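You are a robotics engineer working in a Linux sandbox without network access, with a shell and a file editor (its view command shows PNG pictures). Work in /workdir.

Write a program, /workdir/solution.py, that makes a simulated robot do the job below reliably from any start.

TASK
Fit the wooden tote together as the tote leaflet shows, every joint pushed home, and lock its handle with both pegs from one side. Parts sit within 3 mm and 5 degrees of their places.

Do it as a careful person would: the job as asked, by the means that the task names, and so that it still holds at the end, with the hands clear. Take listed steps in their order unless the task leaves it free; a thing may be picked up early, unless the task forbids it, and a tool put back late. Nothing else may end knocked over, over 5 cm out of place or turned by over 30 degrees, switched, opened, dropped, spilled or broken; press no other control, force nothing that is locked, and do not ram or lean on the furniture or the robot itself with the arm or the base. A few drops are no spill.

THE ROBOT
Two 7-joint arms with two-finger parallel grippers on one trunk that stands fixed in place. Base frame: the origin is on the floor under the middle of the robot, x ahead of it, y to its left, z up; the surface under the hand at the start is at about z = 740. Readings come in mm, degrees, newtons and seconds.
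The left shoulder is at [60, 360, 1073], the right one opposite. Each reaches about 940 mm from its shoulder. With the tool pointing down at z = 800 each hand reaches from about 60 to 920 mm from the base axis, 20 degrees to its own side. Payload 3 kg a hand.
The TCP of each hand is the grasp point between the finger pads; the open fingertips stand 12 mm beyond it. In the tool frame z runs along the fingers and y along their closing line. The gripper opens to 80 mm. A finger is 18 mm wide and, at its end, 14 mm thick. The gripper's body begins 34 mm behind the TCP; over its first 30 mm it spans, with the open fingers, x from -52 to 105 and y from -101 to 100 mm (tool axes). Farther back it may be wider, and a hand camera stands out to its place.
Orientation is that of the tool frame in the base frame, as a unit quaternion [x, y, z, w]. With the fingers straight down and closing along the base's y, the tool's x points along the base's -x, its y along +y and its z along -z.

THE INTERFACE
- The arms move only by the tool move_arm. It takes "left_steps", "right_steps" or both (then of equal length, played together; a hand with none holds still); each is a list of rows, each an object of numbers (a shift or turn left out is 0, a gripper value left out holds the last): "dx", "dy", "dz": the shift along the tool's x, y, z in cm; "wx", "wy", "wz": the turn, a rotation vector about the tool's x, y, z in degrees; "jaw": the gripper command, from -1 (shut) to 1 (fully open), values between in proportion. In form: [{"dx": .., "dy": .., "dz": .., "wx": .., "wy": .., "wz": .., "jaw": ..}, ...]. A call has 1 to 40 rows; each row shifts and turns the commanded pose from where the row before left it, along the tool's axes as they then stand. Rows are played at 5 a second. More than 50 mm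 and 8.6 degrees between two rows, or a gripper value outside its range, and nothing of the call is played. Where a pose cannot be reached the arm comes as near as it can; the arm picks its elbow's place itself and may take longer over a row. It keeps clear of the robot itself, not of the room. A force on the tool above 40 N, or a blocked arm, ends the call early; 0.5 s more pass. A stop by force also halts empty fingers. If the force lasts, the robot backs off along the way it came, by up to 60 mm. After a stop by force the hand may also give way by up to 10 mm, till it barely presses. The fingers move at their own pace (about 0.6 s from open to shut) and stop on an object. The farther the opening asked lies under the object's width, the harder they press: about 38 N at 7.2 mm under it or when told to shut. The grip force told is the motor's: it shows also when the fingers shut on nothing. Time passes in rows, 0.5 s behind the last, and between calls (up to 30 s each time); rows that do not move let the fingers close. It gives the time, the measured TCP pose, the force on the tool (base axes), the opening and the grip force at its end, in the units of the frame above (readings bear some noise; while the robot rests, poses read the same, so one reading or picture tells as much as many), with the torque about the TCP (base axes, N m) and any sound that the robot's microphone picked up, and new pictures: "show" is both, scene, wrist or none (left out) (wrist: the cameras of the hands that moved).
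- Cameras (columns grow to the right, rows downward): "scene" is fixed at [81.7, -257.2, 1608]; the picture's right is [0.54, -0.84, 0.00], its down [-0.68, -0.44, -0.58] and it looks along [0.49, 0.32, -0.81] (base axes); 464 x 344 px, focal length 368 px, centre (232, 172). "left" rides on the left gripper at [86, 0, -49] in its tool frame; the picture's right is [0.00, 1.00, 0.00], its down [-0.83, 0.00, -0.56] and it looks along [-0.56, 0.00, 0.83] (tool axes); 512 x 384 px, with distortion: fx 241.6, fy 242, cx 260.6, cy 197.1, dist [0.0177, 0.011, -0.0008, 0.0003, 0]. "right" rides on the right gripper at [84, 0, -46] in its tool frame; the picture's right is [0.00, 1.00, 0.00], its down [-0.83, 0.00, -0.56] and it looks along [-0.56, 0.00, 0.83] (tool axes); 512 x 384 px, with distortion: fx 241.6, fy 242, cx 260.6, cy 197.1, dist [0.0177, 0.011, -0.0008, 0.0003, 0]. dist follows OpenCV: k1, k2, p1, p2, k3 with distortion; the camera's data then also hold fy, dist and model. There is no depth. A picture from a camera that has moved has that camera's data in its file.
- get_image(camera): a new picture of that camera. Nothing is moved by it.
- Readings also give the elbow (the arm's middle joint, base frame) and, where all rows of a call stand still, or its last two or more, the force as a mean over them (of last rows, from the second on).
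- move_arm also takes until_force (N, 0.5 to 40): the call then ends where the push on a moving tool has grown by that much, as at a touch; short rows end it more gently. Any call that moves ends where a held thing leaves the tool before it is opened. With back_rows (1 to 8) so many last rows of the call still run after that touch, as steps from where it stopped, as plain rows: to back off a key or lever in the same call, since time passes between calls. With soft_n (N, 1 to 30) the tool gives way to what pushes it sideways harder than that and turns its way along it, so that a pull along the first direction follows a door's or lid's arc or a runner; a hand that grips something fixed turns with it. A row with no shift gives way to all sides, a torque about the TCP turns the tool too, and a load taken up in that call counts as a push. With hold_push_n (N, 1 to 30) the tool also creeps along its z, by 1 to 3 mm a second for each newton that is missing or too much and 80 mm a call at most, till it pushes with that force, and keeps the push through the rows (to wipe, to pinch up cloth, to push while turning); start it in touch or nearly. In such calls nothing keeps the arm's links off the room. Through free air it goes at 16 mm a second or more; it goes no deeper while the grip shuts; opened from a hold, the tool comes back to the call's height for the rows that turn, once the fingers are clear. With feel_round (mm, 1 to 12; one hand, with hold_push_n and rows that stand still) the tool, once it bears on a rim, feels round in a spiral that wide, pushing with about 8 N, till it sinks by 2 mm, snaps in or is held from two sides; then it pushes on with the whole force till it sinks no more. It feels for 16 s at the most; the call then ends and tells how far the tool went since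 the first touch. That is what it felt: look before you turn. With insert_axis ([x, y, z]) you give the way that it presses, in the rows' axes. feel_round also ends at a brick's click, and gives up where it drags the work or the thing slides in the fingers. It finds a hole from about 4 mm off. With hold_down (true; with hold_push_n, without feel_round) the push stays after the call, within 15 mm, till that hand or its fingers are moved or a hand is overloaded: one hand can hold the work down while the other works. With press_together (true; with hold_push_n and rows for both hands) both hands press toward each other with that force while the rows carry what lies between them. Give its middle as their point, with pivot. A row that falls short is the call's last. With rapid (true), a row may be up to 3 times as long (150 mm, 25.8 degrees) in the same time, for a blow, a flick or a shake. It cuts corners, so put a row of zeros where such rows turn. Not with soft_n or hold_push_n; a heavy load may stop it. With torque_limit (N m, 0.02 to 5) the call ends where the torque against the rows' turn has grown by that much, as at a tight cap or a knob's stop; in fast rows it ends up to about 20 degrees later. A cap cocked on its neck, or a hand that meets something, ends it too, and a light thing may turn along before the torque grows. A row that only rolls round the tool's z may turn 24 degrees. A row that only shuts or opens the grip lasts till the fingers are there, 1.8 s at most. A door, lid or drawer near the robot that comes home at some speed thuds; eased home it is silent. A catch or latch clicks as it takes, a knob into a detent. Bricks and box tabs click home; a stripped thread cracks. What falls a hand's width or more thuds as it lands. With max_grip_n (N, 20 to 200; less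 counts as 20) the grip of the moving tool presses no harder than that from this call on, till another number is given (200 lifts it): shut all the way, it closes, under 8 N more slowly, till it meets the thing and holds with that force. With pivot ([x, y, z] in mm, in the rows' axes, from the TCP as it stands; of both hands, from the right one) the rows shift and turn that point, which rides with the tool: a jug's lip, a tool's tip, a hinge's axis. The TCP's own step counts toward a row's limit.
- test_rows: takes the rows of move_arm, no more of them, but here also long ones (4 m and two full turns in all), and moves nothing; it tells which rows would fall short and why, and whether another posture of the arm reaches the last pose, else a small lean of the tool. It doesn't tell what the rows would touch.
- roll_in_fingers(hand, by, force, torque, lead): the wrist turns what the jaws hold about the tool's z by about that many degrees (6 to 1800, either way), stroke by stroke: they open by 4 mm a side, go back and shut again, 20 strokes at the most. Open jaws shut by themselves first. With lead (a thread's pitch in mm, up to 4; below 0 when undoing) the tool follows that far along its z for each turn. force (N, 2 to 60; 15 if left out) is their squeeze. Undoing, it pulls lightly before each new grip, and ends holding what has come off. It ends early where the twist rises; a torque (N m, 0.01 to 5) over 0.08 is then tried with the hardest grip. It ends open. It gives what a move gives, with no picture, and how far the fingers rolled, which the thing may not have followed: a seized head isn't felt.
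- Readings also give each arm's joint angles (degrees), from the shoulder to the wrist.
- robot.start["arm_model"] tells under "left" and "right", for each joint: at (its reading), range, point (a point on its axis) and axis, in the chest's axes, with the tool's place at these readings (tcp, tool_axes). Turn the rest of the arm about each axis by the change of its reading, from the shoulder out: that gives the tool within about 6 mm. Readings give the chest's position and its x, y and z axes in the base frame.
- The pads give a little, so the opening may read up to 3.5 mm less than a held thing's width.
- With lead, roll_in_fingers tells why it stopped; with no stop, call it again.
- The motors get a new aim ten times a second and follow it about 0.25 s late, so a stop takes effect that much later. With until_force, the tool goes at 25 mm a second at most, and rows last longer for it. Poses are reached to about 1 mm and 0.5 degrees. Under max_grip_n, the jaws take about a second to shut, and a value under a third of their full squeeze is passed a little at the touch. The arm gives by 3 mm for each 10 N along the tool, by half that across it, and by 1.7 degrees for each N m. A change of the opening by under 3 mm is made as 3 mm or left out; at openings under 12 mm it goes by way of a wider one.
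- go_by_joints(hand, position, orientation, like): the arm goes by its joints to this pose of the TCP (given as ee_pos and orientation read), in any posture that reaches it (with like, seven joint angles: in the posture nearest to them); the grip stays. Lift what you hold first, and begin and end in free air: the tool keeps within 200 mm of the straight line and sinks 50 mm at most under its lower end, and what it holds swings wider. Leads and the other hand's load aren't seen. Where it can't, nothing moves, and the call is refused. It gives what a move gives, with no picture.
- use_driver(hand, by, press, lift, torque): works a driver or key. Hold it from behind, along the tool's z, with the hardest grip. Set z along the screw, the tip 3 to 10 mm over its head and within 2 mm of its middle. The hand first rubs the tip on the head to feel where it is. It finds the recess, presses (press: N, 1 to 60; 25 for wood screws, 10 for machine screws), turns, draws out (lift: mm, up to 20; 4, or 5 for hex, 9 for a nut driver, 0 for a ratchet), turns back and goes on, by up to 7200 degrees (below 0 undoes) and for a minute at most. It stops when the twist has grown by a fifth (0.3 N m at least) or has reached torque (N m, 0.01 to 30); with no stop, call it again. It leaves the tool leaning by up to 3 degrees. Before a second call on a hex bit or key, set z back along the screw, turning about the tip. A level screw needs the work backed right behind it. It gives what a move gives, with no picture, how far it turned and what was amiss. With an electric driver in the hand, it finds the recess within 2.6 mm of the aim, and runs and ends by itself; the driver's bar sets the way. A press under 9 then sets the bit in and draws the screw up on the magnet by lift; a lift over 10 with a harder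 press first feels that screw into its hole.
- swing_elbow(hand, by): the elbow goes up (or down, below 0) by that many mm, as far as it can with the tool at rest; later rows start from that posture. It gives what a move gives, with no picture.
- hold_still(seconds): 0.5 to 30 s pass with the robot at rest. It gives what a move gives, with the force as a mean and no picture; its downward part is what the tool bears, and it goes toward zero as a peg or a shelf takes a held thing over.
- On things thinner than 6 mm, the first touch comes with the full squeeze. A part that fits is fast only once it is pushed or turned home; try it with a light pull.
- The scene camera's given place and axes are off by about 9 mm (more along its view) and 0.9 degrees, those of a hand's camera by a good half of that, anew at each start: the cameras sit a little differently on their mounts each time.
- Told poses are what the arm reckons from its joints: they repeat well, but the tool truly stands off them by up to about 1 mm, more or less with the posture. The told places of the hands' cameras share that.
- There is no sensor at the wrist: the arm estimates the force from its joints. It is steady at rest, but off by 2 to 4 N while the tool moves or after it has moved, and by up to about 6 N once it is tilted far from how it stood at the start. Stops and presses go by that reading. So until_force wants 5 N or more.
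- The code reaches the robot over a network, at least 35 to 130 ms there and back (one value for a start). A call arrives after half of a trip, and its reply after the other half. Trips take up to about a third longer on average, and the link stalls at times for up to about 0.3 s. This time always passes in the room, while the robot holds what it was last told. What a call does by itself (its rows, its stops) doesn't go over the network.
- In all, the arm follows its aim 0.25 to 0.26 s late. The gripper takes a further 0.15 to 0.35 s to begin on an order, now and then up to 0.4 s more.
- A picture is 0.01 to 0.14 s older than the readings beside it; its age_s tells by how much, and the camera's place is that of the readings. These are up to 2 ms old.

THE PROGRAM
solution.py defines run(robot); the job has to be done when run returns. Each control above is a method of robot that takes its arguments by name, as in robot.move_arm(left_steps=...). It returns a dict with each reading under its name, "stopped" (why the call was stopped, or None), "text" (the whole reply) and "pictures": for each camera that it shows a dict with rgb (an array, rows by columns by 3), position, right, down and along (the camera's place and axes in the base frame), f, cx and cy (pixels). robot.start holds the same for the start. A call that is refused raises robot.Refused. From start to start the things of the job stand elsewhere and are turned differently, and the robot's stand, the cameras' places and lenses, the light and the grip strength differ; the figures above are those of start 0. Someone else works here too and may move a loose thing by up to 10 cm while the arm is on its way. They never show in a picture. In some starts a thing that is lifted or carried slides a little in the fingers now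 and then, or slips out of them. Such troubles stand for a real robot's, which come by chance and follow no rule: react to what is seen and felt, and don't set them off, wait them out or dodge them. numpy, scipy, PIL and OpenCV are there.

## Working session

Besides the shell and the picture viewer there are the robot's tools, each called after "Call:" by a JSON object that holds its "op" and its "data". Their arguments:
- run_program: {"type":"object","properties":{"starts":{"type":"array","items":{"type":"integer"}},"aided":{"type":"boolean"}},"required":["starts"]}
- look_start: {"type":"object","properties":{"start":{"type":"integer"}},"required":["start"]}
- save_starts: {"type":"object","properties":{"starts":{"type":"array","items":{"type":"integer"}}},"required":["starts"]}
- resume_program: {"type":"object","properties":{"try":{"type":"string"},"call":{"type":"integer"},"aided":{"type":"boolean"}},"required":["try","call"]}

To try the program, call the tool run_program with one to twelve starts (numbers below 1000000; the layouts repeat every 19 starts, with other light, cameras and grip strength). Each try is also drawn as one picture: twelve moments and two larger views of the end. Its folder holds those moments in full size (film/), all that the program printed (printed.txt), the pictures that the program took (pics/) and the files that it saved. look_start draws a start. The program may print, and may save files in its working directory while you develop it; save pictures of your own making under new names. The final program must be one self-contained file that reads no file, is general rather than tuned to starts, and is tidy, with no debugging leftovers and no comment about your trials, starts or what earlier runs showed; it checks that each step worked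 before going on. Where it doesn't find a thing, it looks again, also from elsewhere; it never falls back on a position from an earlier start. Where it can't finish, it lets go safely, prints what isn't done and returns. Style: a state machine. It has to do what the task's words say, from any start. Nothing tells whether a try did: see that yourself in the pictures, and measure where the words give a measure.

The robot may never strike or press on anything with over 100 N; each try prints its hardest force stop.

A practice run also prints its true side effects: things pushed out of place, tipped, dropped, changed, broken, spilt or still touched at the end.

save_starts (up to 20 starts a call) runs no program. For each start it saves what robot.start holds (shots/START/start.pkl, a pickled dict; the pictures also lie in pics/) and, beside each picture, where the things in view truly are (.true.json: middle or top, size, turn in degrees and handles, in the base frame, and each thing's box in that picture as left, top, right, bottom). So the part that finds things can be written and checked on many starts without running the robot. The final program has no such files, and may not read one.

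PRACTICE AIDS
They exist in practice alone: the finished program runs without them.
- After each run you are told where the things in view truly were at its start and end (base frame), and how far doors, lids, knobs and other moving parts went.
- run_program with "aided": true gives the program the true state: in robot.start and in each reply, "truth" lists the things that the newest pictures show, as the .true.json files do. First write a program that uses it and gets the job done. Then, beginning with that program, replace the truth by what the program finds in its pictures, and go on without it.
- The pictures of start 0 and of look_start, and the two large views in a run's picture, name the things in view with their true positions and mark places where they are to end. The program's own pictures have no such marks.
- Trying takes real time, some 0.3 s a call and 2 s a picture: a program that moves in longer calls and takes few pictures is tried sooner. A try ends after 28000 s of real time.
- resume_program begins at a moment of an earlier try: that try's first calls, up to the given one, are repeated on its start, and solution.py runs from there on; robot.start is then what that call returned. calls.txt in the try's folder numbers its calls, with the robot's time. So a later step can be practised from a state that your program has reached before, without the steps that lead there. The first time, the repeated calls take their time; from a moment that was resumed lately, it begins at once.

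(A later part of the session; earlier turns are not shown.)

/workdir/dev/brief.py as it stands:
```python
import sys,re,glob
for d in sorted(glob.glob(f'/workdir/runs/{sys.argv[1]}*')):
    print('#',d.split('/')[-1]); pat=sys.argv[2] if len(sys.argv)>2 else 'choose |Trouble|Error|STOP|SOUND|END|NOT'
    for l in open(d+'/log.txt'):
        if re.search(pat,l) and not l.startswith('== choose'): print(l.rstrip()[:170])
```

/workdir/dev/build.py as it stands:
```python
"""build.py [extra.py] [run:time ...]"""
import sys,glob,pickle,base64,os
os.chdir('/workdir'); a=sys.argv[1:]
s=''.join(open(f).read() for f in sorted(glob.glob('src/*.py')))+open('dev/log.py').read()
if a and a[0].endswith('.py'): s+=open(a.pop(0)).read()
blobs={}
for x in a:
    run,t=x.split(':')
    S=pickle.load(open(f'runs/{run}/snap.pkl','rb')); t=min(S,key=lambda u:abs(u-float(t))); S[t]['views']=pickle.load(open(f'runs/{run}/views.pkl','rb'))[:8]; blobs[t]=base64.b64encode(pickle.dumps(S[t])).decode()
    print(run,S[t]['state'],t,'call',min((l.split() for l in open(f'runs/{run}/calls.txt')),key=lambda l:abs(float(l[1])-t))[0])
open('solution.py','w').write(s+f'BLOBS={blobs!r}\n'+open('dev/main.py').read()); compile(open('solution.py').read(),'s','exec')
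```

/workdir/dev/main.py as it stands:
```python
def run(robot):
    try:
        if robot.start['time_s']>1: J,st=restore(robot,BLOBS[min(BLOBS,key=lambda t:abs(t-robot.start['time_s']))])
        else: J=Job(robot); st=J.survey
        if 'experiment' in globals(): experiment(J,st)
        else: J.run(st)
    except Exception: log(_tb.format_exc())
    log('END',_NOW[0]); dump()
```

```bash
cd /workdir && python dev/brief.py 054 'drag |Trouble|Error|SOUND|END|NOT|LOST|relay|hunt|choose|seated|lies|bears' | head -50
```

```text
# 054_start117
  hunt side 1 14 m 0.93/1048 [ 0.1 -0.2  0.2 -0.2 -0.1 -0. ] [459.49 164.47 740.22] yaw 90.00 tilt [ 0.13 -0.21] true-est [-0.4 -0.4 -0.2]
== drag t=632.0 real=478
drag side right [-40.   0.   0.]
  bears 2.3 [-1.3 -3.1  4.7] -1.2
  lies m 0.27/361 [ -2.  -15.3  -0.2   0.   -0.   -0. ] true-est [ -3.3   1.9 -21.6]
Trouble: the side did not follow the fingers
  hunt side 24 19 m 0.41/1002 [ -1.  -20.3   2.5 -24.9  -1.6  -1.2] [451.98 163.18 742.22] yaw 89.21 tilt [  1.86 -24.21] true-est [ -9.1   1.5 -21.6]
  hunt side 24 25 m 0.90/1105 [   1.4   -8.8    0.4   -0.5  -95.9 -149.2] [459.79 164.3  746.34] yaw -90.11 tilt [-0.21 57.29] true-est [-0.8 -0.4 -0.1]
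choose relay side right 2.9 (array([119.,   8.,  28.]), 0, 0, 0, 0) ((0, 0, 42), 0, 0, 0, 0) [ 606.85   42.73 1022.42] yaw -117.41 tilt [ 0.   40.51]
choose relay side right 0.9 (array([119.,   8.,  28.]), 0, 0, 0, 0) ((0, 0, 42), 0, 0, 0, 0) [ 606.98   42.43 1022.93] yaw -117.53 tilt [-0.1  40.51]
choose side left 0.4 ((0, 0, 42), 0, 0, 0, 0) 0
  seated 39 m 0.96/187 [ 0.4 -0.1 -0.9  0.1 -0.2 -0. ] true-est [-0.5  0.2  0.5] short -0.4
choose divider left 7.0 ((-62, 0, 49), 180, 10, 0, 0) 23
  seated 47 m 1.00/66 [-0.7 -0.7 -1.5  0.1  0.3  0. ] true-est [-0.9 -1.2  1.1] short -1.1
choose divider left 6.8 ((62, 0, 49), 0, 10, 0, 0) 23
  seated 55 m 0.95/68 [ 2.4  0.   0.1 -0.   0.5  0.1] true-est [-3.6 -0.8 -0.3] short 0.8
choose lid left 0.0 ((0, 0, 22), 225, 0, 0, 0) 0
  seated 62 m 0.84/193 [ 0.7  0.7 -0.4 -0.8  0.4 -0.1] true-est [-1.   0.4  0.4] short -0.2
choose handle right 2.7 ((0, 0, 7), 0, 0, 6, 10) 0
  seated 71 m 0.86/185 [ 0.8 -0.5  0.5 -0.2  0.4  0.1] true-est [-0.1 -0.3 -0.3] short 1.4
choose peg right 4.8 ((-13.5, 0, 0), 180, 0, 0, 0) 0
  bears 15.2 [-6.2  2.7 31.3] -1.7
  seated 80 m 1.00/41 [ 0.  0.  0.  0. -0. -0.] true-est [ 0.7 -0.2 -1.1] short 0.3 TRUE short -0 end [-1.2 -0.3 -0. ]
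choose peg left 4.0 ((-13.5, 0, 0), 180, 0, 0, 0) 0
  bears 15.2 [-9.7 -5.6 26.4] -1.8
  seated 89 m 0.90/78 [-33.7   0.4  -0.2   0.   -0.3  -0.3] true-est [ 1.5  0.9 -0.9] short 33.3 TRUE short 33 end [-0.1  0.7 -0. ]
  bears 15.2 [-11.1  -2.2  26.6] -2.5
    STOP left stopped in row 11 (left hand): the force on the tool changed by as much as was asked; the commanded pose now lies on the row's line, as far along as t
  seated 90 m 0.88/67 [-22.7   1.3  -0.2  -0.   -0.3  -0.6] true-est [2.1 0.8 0. ] short 23.4 TRUE short 22 end [-0.7  0.6 -0. ]
  bears 18.2 [-8.1 -2.6 30.1] -0.3
    STOP left stopped in row 19 (left hand): the force on the tool changed by as much as was asked; the commanded pose now lies on the row's line, as far along as t
  seated 91 m 0.90/21 [ 0. -0.  0. -0.  0. -0.] true-est [ 2.   0.9 -1. ] short 0.1 TRUE short -0 end [ 0.5  0.5 -0. ]
END 1287.4
```

```bash
cd /workdir && cat src/40_plan.py
```

```text
# ---------------------------------------------------------------- planning

HAND_BODY = [block(-20, 20, -103, 103, -60, -34), block(-27, 27, -103, 103, -80, -60), block(-33, 33, -103, 103, -106, -80),
             block(-52, -20, -18, 18, -82, -41), block(74, 113, -14, 14, -86, -48), block(27, 86, -14, 14, -100, -70),
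             block(-47, 47, -47, 47, -240, -106), block(-90, 90, -47, 47, -150, -112), block(-47, 47, -90, 90, -150, -112)]
LEAFLET_LEAN = np.radians(27)
TALLEST = TABLE + 160
AMPLE = 14.0        # a clearance beyond which more is no better


@functools.cache
def hand_shape(gap):
    """The hand, with the space that its fingers sweep as they shut."""
    return Shape(None, [*HAND_BODY, *finger_blocks(gap), block(-9, 9, -gap / 2 - 1, gap / 2 + 1, -8, 12)], pitch=8.0)


def clearance(shape, pose, things):
    """Least distance of a solid at that pose from the things, up to AMPLE."""
    least = AMPLE
    for thing in things:
        seen = inv(thing.pose) @ pose
        if np.linalg.norm(seen[:3, 3]) > shape.radius + thing.shape.radius + AMPLE:
            continue
        for solid, points in ((thing.shape, apply(seen, shape.points)), (shape, apply(inv(seen), thing.shape.points))):
            near = ((points > solid.bounds[0] - least) & (points < solid.bounds[1] + least)).all(1)
            least = solid.distance(points[near]).min(initial=least)
    return least


def cramp(room):
    """The cost of a clearance."""
    return np.inf if room < 2.5 else 3 * (max(AMPLE - room, 0) / (AMPLE - 2.5)) ** 3


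def gap_between(balls, others):
    """The gap between two skeletons."""
    return np.linalg.norm(balls[:, None] - others, axis=2).min() - 2 * GIRTH


def crowding(balls, others):
    return cramp(gap_between(balls, others) / 4)


class Room:
    """What the arms have to keep clear of."""

    def __init__(self, things):
        self.things = things
        self.wall, self.leaflet, self.bare = 540, 820, None
        self.failed = collections.Counter()     # how often each grip has gone wrong

    def measure(self, plan):
        """Take the wall, the leaflets and the bare table top from the views."""
        self.wall, self.leaflet = plan.wall(), plan.leaflet()
        covered = [apply(thing.pose, thing.shape.grid)[:, :2] for thing in self.things]
        self.bare = cKDTree(np.vstack([plan.bare(), *covered]))

    def copy(self):
        room = copy.copy(self)
        room.things = [copy.copy(thing) for thing in self.things]
        return room

    def box(self):
        """The space in which a part may lie."""
        return block(WORKTOP[0], self.leaflet, WORKTOP[2], self.wall - 10, TABLE, TALLEST + 20)

    def table_room(self, thing, pose):
        """Clearance of a thing that rests at that pose; there is none off the table or on something unknown."""
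        if self.bare.query(apply(pose, thing.shape.grid)[:, :2])[0].max() > 12:
            return 0
        others = [other for other in self.things if other is not thing and other.holder is None]
        return min(self.free(apply(pose, thing.shape.points)), clearance(thing.shape, pose, others))

    def free(self, points):
        """Least distance of the points from the wall and the leaflets."""
        x, y, z = points.T
        ahead = (self.leaflet - x) * np.cos(LEAFLET_LEAN) + (z - TABLE).clip(None, 360) * np.sin(LEAFLET_LEAN)
        return min(ahead.min(), self.wall - 8 - y.max())

    def hand_room(self, tool, gap, spare=()):
        """Clearance of the hand at that pose; the spare things are not counted."""
        shape = hand_shape(round(gap))
        points = apply(tool, shape.points)
        things = [thing for thing in self.things if thing.holder is None and thing not in spare]
        return min(self.free(points), points[:, 2].min() - TABLE + 4, clearance(shape, tool, things))

    def arm_room(self, arm, joints):
        """Clearance of the forearm and the wrist."""
        balls = arm.chain.skeleton(joints)[:-len(HAND_BALLS)]
        low = balls[balls[:, 2] < TALLEST + GIRTH + 40]
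        gaps = [thing.shape.distance(apply(inv(thing.pose), low)).min() for thing in self.things if len(low) and thing.holder is None]
        return min(self.free(balls[:9]) - 75, min(gaps, default=np.inf) - GIRTH)

    def posture(self, arm, poses, other=None):
        """The easiest posture in which the arm passes through these poses, clear of the other arm's skeleton.

        It gives the strain and the joints at the last pose.
        """
        best = np.inf, None
        for swivel in (0, -30, 30):
            for joints in arm.chain.postures(poses[0], swivel):
                strain = 0
                for pose in poses:
                    joints = arm.chain.solve(pose, joints, swivel)
                    if joints is None or (room := self.arm_room(arm, joints)) < 0:
                        break
                    crowd = 0 if other is None else crowding(arm.chain.skeleton(joints), other)
                    strain = max(strain, arm.chain.strain(joints) + (max(0, 40 - room) / 20) ** 2 + crowd)
                else:
                    if strain < best[0]:
                        best = strain, joints
            if best[0] < 0.6:
                break
        return best


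class Grip:
    """A way to hold a part: the tool's pose in the part's frame, and how the open hand stands off that as it closes."""

    def __init__(self, point, yaw, tilt, width, opening, cost=0.0, aside=0, lean=0, face=np.eye(4)):
        self.tool = shift(*point) @ face @ turn(Z, yaw) @ DOWN @ turn(Y, tilt)
        self.onset = self.tool @ shift(y=aside) @ turn(X, lean)
        self.width, self.opening = width, opening + 2 * abs(aside)
        self.cost = cost + (tilt / 35) ** 2 + abs(aside) / 12 + abs(lean) / 7
        self.name = point, yaw, tilt, aside, lean

    def way(self, pose, *distances):
        """The open hand's poses at these distances from a part at that pose."""
        return [shift(*distance * way_out(pose @ self.tool)) @ pose @ self.onset for distance in distances]


def way_out(tool):
    """The direction along the pads that is nearest to straight up."""
    return unit(Z - tool[2, 1] * tool[:3, 1])


def grabs(points, faces, yaws, width, high):
    """Grips across a part that lies with one of these faces up, with the TCP that high over the points.  It may stay cocked in them."""
    return [Grip(point + (high + abs(tilt) / 9) * face[:3, 2], 0, tilt, width, min(width + 24, 80), abs(lean) / 5, face=face @ turn(Z, yaw) @ turn(X, lean))
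            for point, face, yaw, tilt, lean in itertools.product(points, faces, yaws, (0, -20, 20, -40, 40), (0, -15, 15))]


def mirrored(pairs):
    return sorted({(side * a, side * b) for a, b in pairs for side in (-1, 1)})


TILTS = (-30, -15, 0, 15, 30)
GRIPS = {
    "end": [Grip((0, 0, 113), yaw, tilt, 60, 80) for yaw in (-90, 90) for tilt in TILTS],
    "side": [Grip((x, 0, 42), yaw, tilt, 12, 28, (x / 45) ** 2 + (tilt < 0)) for x in (-66, -16, 0, 16, 66) for yaw in (0, 180) for tilt in TILTS],
    "divider": [Grip((x * side, 0, 49), 90 - 90 * side, tilt, 12, 26, (x / 45) ** 2) for side in (-1, 1)
                for x, tilt in ((26, 45), (30, 40), (36, 35), (42, 30), (48, 25), (56, 20), (62, 15), (62, 10))],
    "lid": [Grip((0, 0, 22), yaw, tilt, 20, 40, 0, *offset) for yaw in range(0, 360, 15) for tilt in TILTS
            for offset in mirrored([(0, 0), (14, 0), (12, 10)])],
    "handle": [Grip((x, 0, 7), yaw, tilt, 26, 42, (x / 45) ** 2, *offset) for x in (-70, -35, 0, 35, 70) for yaw in (0, 180)
               for tilt in (0, 20) for offset in mirrored([(0, 0), (10, 0), (18, 0), (6, 10), (14, 10), (6, 18), (14, 18)])],
    "peg": [Grip((-13.5 - tilt / 9, 0, high), 180, tilt, 18, 28, high / 2 + abs(offset[0]) / 8, *offset) for tilt in (-15, 0, 15, 30) for high in (0, 5)
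            for offset in mirrored([(0, 0), (10, 0), (0, 10), (0, 20), (10, 10), (10, 20), (-10, 20)])],
}
FLAT = turn(X, 90), turn(X, -90)
GRABS = {       # for a part that has fallen over; it then has to be passed to the other hand
    "end": grabs([70 * Z, 85 * Z], FLAT, (-90, 90), 60, 5) + grabs([-11 * Z], FLAT, (-90, 90), 50, 5),
    "side": grabs([(x, 0, 28) for x in (-119, -78, -56, 56, 78, 119)], FLAT, (0, 180), 56, 8),
    "divider": grabs([(x, 0, 28) for x in (-63, -34, -15, 15, 34, 63)], FLAT, (0, 180), 56, 8),
    "lid": grabs([y * Y for y in (-25, 0, 25)], [turn(X, 180)], (-90, 90), 62, 13.5),
    "handle": grabs([x * X for x in (-70, -35, 35, 70)], FLAT, (0, 180), 30, 2),
    "peg": grabs([56 * X], [turn(Y, 90)], range(0, 360, 45), 8, 0),
}

ORDER = ("end", "side", "divider", "lid", "handle", "peg")
SEATS = {       # in the floor's frame
    "end": [shift(x) @ turn(Z, 90) for x in (-100, 100)],
    "side": [shift(0, y) for y in (-50, 50)],
    "divider": [shift(x) @ turn(Z, 90) for x in (-38, 38)],
    "lid": [shift(z=56)],
    "handle": [shift(z=120)],
    "peg": [shift(x, -30 * side, 120) @ turn(Z, 90 * side) for side in (-1, 1) for x in (-100, 100)],
}
TRAVEL = {"end": 17, "side": 56, "divider": 56, "lid": 6, "handle": 30, "peg": 64}      # from first touch to home
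LEADS = {"end": -17 * Z, "side": 14 * Z, "divider": 14 * Z, "lid": -6 * Z, "handle": -15 * Z, "peg": 64 * X}   # what goes in first
NO_WAY = 100.0      # the cost of what can't be done


def joint_axes(kind):
    """Two ways aside and the way out of a joint, in its seat's frame."""
    return np.array([Z, Y, -X]).T if kind == "peg" else np.eye(3)


def short_of(kind, seat, distance):
    """A part's pose that far short of its seat."""
    return seat @ shift(*distance * joint_axes(kind)[:, 2])


def shortfall(kind, pose, seat):
    """How far the outer of a part's two ends stands from home along its way in."""
    ends = SHAPES[kind].bounds * X
    return ((apply(inv(seat) @ pose, ends) - ends) @ joint_axes(kind)[:, 2]).max()


def in_joint(kind, pose, seat, beyond=-4):
    """Whether a part stands in line with its seat, and no more than beyond mm short of entering it."""
    *aside, out = apply(inv(seat), pose[:3, 3]) @ joint_axes(kind)
    lined_up = abs(pose[:3, 0] @ seat[:3, 0]) > 0.96 and pose[:3, 2] @ seat[:3, 2] > 0.96
    return lined_up and np.linalg.norm(aside) < 10 + max(beyond, 0) and -8 < out < TRAVEL[kind] + max(beyond, -TRAVEL[kind] / 4)


def righted(kind, pose):
    """Of the poses in which a part looks the same, the most upright one."""
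    rolls = {"peg": range(360), "handle": (0, 180)}.get(kind, (0,))
    return min((pose @ turn(X, roll) for roll in rolls), key=slant)


def lying(thing):
    """The level pose of a thing that stands the right way up on the bare table, or else None."""
    level = footing(thing.pose) @ shift(z=-thing.shape.bounds[0, 2])
    return level if thing.holder is None and max(apart(level, thing.pose)) < 3 else None


def levelled(shape, pose):
    """The pose of a board that hangs askew in its stand, turned level about the rail that bears it."""
    first, last = apply(pose, shape.bounds * X)
    pivot = first + (last - first) * np.clip((TABLE + 20 - first[2]) / (last[2] - first[2] + 1e-6), 0, 1)
    return shift(*pivot) @ turn(Z, heading(pose)) @ shift(-apply(inv(pose), pivot)[0])


def open_seats(tote, kind):
    """The free seats for that kind, in the floor's frame.  The second peg goes in from the side of the first."""
    taken = [inv(tote[0].pose) @ thing.pose for thing in tote if thing.kind == kind]
    seats = [seat for seat in SEATS[kind] if all(apart(seat, pose)[0] > 65 for pose in taken)]
    return [seat for seat in seats if kind != "peg" or all(seat[1, 3] * pose[1, 3] > 0 for pose in taken)]


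def fingertips(point, yaw, tilt):
    """The tool's pose with the lowest edge of the shut fingers at that point."""
    return Grip(point, yaw, tilt, 0, 0).tool @ shift(9 * np.sign(tilt), 0, -12)


def stroke(arm, joints, tool, seat):
    """The arm's skeleton at both ends of a peg's way in; tool is the tool's pose in the peg's frame."""
    ends = [arm.chain.solve(short_of("peg", seat, distance) @ tool, joints, joints[2]) for distance in (0, TRAVEL["peg"] + 6)]
    return np.vstack([arm.chain.skeleton(end) for end in (joints, *ends) if end is not None])


def plan_hold(room, arm, floor, seat, worker):
    """How the arm can best hold the tote down by its handle, as near the middle as may be, while a peg goes into the seat.

    worker is the skeleton of the arm that pushes the peg.  It gives the cost, the tool's pose and the joints.
    """
    best, side = (np.inf, None, None), -np.sign(apply(inv(floor), seat[:3, 3])[0])
    holds = []
    for along, tilt, yaw in itertools.product((25, 45, 70), (0, -20, 20, -40, 40, -55, 55), range(0, 360, 30)):
        tool = floor @ fingertips((side * along, 0, 135), yaw, tilt)
        holds.append(((tilt / 50) ** 2 + (along / 45) ** 2 + crowding(apply(tool, HAND_BALLS), worker), tool))
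    for cost, tool in sorted(holds, key=lambda hold: hold[0]):
        if cost < best[0] and (cost := cost + cramp(room.hand_room(shift(z=AMPLE) @ tool, 0))) < best[0]:
            strain, joints = room.posture(arm, [shift(z=60) @ tool, tool], worker)
            best = min(best, (cost + strain, tool, joints), key=lambda hold: hold[0])
    return best


def hold_costs(room, arms, floor, seat):
    """For each arm that could push a peg into the seat, what it costs the other to hold the tote down."""
    costs, tools = {}, [Grip((-13.5, 0, 0), 180, tilt, 18, 28).tool for tilt in (0, 15, -15, 30)]
    for (arm, helper), tool in itertools.product((arms, arms[::-1]), tools):
        if arm not in costs:
            _, joints = room.posture(arm, [short_of("peg", seat, TRAVEL["peg"]) @ tool, seat @ tool])
            if joints is not None:
                costs[arm] = plan_hold(room, helper, floor, seat, stroke(arm, joints, tool, seat))[0]
    return costs


def pick_cost(room, part, grip):
    """What it costs to set the open hand round a part."""
    if (part.pose @ grip.onset)[2, 2] > -0.5:
        return np.inf
    return grip.cost + 4 * room.failed[grip] + cramp(room.hand_room(part.pose @ grip.onset, grip.opening, [part]))


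def put_costs(room, part, tool, width, seat):
    """For each way round that the part may go in: the cost, how far above its seat it has to be let go, and that seat."""
    peg = part.kind == "peg"
    slack = 3 * peg + 2.5 * bool(part.holder)
    if tool[2, 2] > -0.4:
        return [(np.inf, 0, seat)]
    return [(*min((short / 7 + cramp(room.hand_room(shift(z=short) @ pose @ tool, width + 8, [part]) + slack), short)
                  for short in ((10, 14, 18, 23) if part.kind == "divider" else (0,))), pose)
            for pose in ([seat] if peg else [seat, seat @ turn(Z, 180)])]


def put_posture(room, arm, kind, tool, seat):
    return room.posture(arm, [seat @ tool, shift(z=40) @ short_of(kind, seat, TRAVEL[kind]) @ tool])


def plan_move(room, arms, part, seat):
    """The cheapest way to bring the part to the seat; arms tells which may do it, and at what extra cost.

    It is (cost, arm, grip, the seat as the part will stand, how far above that it has to be let go).
    """
    holder, best = part.holder, (NO_WAY,)
    for grip in [holder.grip] if holder else sorted(GRIPS[part.kind], key=lambda grip: grip.cost):
        if grip.cost > best[0]:
            break
        pick, tool = (0, inv(part.pose)) if holder else (pick_cost(room, part, grip), grip.tool)
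        puts = put_costs(room, part, tool, grip.width, seat) if pick < best[0] else []
        for arm, extra in arms.items():
            if holder not in (None, arm) or all(pick + extra + put[0] >= best[0] for put in puts):
                continue
            extra += 0 if holder else pick + room.posture(arm, grip.way(part.pose, 0, 90))[0]
            for cost, short, pose in puts:
                if cost + extra < best[0]:
                    move = cost + extra + put_posture(room, arm, part.kind, tool, pose)[0], arm, grip, pose, short
                    best = min(best, move, key=lambda move: move[0])
    return best


def plan_meeting(room, giver, held, taker, grip):
    """Where in the air a part can best be passed on: the cost and the part's pose.  held is the giver's tool in the part's frame."""
    up = unit(-held[:3, 2] - grip.tool[:3, 2])
    ahead = giver.side * unit(np.cross(apply(held, -150 * Z) - apply(grip.tool, -150 * Z), up))
    level, best = np.eye(4), (np.inf, None)
    level[:3, :3] = ahead, np.cross(up, ahead), up
    for x, yaw, pitch in itertools.product((480, 560), (0, -35, 35, -70, 70), (0, -25, 25)):
        pose = shift(x, 0, TALLEST + 150) @ turn(Z, yaw) @ turn(Y, pitch) @ level @ shift(*-(held + grip.tool)[:3, 3] / 2)
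        cost, joints = room.posture(giver, [pose @ held])
        if cost < best[0] and way_out(pose @ grip.tool) @ (pose @ grip.tool)[:3, 2] < -0.7:
            cost += room.posture(taker, grip.way(pose, 0, 130), giver.chain.skeleton(joints)[:-len(HAND_BALLS)])[0]
            hand = Thing("hand", pose @ held, hand_shape(60))
            cost += cramp(min(clearance(hand_shape(grip.opening), tool, [hand]) for tool in grip.way(pose, 25, 50, 90)))
            best = min(best, (cost, pose), key=lambda meeting: meeting[0])
    return best


def plan_relay(room, arms, part, seats):
    """The cheapest way to pick a part up as it lies, or hold it as it is held, and pass it to the other hand for one of the seats.

    It is (cost, giver, its grip, the taker's grip, the part's pose as it is passed).
    """
    holder, options, best = part.holder, [], (NO_WAY,)
    for giver, taker in (arms, arms[::-1]):
        if holder:
            picks = [(0, holder.grip, inv(part.pose))] * (giver is holder)
        else:
            picks = [(cost + room.posture(giver, grab.way(part.pose, 0, 90))[0], grab, grab.tool)
                     for grab in GRABS[part.kind] + GRIPS[part.kind][::3] if (cost := pick_cost(room, part, grab)) < NO_WAY]
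        picks = sorted(picks, key=lambda pick: pick[0])[:30]
        puts = [(grip.cost + min(cost + put_posture(room, taker, part.kind, grip.tool, pose)[0] if cost < NO_WAY else cost
                                 for seat in seats for cost, _, pose in put_costs(room, part, grip.tool, grip.width, seat)), grip)
                for grip in GRIPS[part.kind] if picks and np.allclose(grip.onset, grip.tool)]
        for (pick, grab, held), (put, grip) in itertools.product(picks, puts):
            if pick + put < NO_WAY:
                between = clearance(hand_shape(grip.opening), grip.tool, [Thing("hand", held, hand_shape(grab.opening))])
                options.append((pick + put + 4 * room.failed[grip] + cramp(between - 4), giver, grab, held, taker, grip))
    for cost, giver, grab, held, taker, grip in sorted(options, key=lambda option: option[0])[:40]:
        if cost < best[0] - 1:
            extra, meeting = plan_meeting(room, giver, held, taker, grip)
            best = min(best, (cost + extra, giver, grab, grip, meeting), key=lambda relay: relay[0])
    return best


def plan_rest(room, arm):
    """The best place on the table for what the arm holds, with its gripped side up: the cost, the tool's pose and the joints."""
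    part, others, best = arm.load, [thing for thing in room.things if thing.holder is None], (NO_WAY, None, None)
    face = min((turn(X, roll) for roll in range(0, 360, 90)), key=lambda face: (face @ inv(part.pose))[2, 2])
    low = TABLE + 0.5 - apply(face, part.shape.bounds)[:, 2].min()
    for x, y, yaw in itertools.product(range(380, 760, 40), range(-240, 480, 40), range(0, 360, 30)):
        pose = shift(x, y, low) @ turn(Z, yaw) @ face
        tool, cost = pose @ inv(part.pose), np.hypot(x - 520, y - 150 * arm.side) / 100
        if cost < best[0] and (cost := cost + cramp(room.table_room(part, pose))) < best[0]:
            about = min(room.hand_room(shift(z=AMPLE) @ tool, 80), clearance(hand_shape(80), tool, others) - 4)
            if (cost := cost + cramp(about)) < best[0]:
                strain, joints = room.posture(arm, [tool, shift(z=60) @ tool])
                best = min(best, (cost + strain, tool, joints), key=lambda rest: rest[0])
    return best


def plan_step(room, arms, tote, kind):
    """Share the open seats among the loose parts of that kind.  Gives (part, seat, move) for each, the easiest first."""
    floor, parts = tote[0].pose, [thing for thing in room.things if thing.kind == kind and thing not in tote]
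    seats, moves = open_seats(tote, kind), {}
    for s, seat in enumerate(seats):
        extras = hold_costs(room, arms, floor, floor @ seat) if kind == "peg" else dict.fromkeys(arms, 0)
        moves.update({(part, s): plan_move(room, extras, part, floor @ seat) for part in parts})
    shares = [[(part, floor @ seats[s], moves[part, s]) for part, s in zip(parts, order)]
              for order in itertools.permutations(range(len(seats)), len(parts))
              if kind != "peg" or len({seats[s][1, 3] for s in order}) == 1]
    best = min(shares, key=lambda steps: sum(move[0] for _, _, move in steps))
    return sorted(best, key=lambda step: step[2][0])


def rehearse(room, arms, way, kinds):
    """The worst cost of a move for each of these kinds, if the job were done with the floor shifted by way."""
    room, costs = room.copy(), {}
    tote = room.things[:1]
    tote[0].pose = shift(*way) @ tote[0].pose
    for kind in ORDER:
        if kind in kinds:
            costs[kind] = max(move[0] for _, _, move in plan_step(room, arms, tote, kind))
        for part, seat in zip([thing for thing in room.things if thing.kind == kind], SEATS[kind]):
            part.pose, part.holder = tote[0].pose @ seat, None
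            tote.append(part)
    return costs


def crown(thing):
    """A level frame where fingertips that are lowered over the middle of a thing meet it, in the thing's own frame."""
    pose = thing.pose
    middle = apply(pose, thing.shape.bounds.mean(0))
    spots = middle + np.array(list(itertools.product((-12, 0, 12), (-12, 0, 12), np.arange(-20, 100, 0.5))))
    top = spots[thing.shape.distance(apply(inv(pose), spots)) < 0.3, 2].max(initial=middle[2])
    return inv(pose) @ shift(*middle[:2], top) @ turn(Z, heading(pose))


def plan_press(room, arms, part, poses, tools):
    """The easiest of these ways to bear on a part with shut fingers, at these poses of it; arms tells the extra cost of each.

    tools are the tool's poses in the part's frame, with their costs.  It gives the cost, the arm, that pose and the joints.
    """
    best = (np.inf,)
    for cost, tool in tools:
        cost += cramp(min(room.hand_room(pose @ tool, 0, [part]) for pose in poses) + 3)
        for arm, extra in arms.items():
            if cost + extra < best[0]:
                strain, joints = room.posture(arm, [poses[0] @ tool, shift(z=70) @ poses[-1] @ tool])
                best = min(best, (cost + extra + strain, arm, tool, joints), key=lambda press: press[0])
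    return best


def from_above(top):
    """Ways to set the shut fingers on a level frame, with their costs."""
    return [((tilt / 20) ** 2, top @ fingertips((0, 0, 0), yaw, tilt)) for tilt in (0, 15, -15, 30) for yaw in (0, 90, 180, 270)]


def pushes(kind):
    """Ways to push a part home with the shut fingers, with their costs."""
    if kind == "peg":
        return [((tilt / 20) ** 2, Grip((-16, 0, -5), 180, tilt, 0, 0).tool @ shift(-9, 0, -12)) for tilt in (0, 15, -15, 30)]
    return from_above(shift(20 * (kind == "end"), 0, 15 if kind == "handle" else SHAPES[kind].bounds[1, 2]))


def plan_drag(room, arms, thing, way):
    free = {arm: 0 for arm in arms if not arm.load}
    return plan_press(room, free, thing, [shift(*way) @ thing.pose, thing.pose], from_above(crown(thing)))


def drag_ways(room, arms, thing):
    """The shifts by which a thing on the table can be dragged, the short ones first."""
    here = min(room.table_room(thing, thing.pose), 6)
    for distance, angle in itertools.product((25, 40, 60, 90), np.arange(12) * np.pi / 6):
        way = distance * np.array([np.cos(angle), np.sin(angle), 0])
        rooms = [room.table_room(thing, shift(*share * way) @ thing.pose) for share in (0.25, 0.5, 0.75, 1)]
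        if min(rooms) > here - 0.5 and rooms[-1] > 6 and plan_drag(room, arms, thing, way)[0] < NO_WAY:
            yield way


def elbow_room(room, arms, part, way):
    """How freely a hand could come straight down round a part that lay flat, that much further on."""
    x, y, _ = apply(part.pose, part.shape.bounds.mean(0)) + way
    tools = [shift(x, y, TABLE + 22) @ turn(Z, heading(part.pose) + yaw + 90 * (part.kind in ("end", "lid"))) @ DOWN for yaw in (0, 180)]
    return max(room.hand_room(tool, 80, [part]) - min(20, *[room.posture(arm, [tool])[0] for arm in arms]) for tool in tools)
```

```bash
cd /workdir && cp -r src tmp/src_bak9 && python dev/build.py
```

```text
(no output)
```

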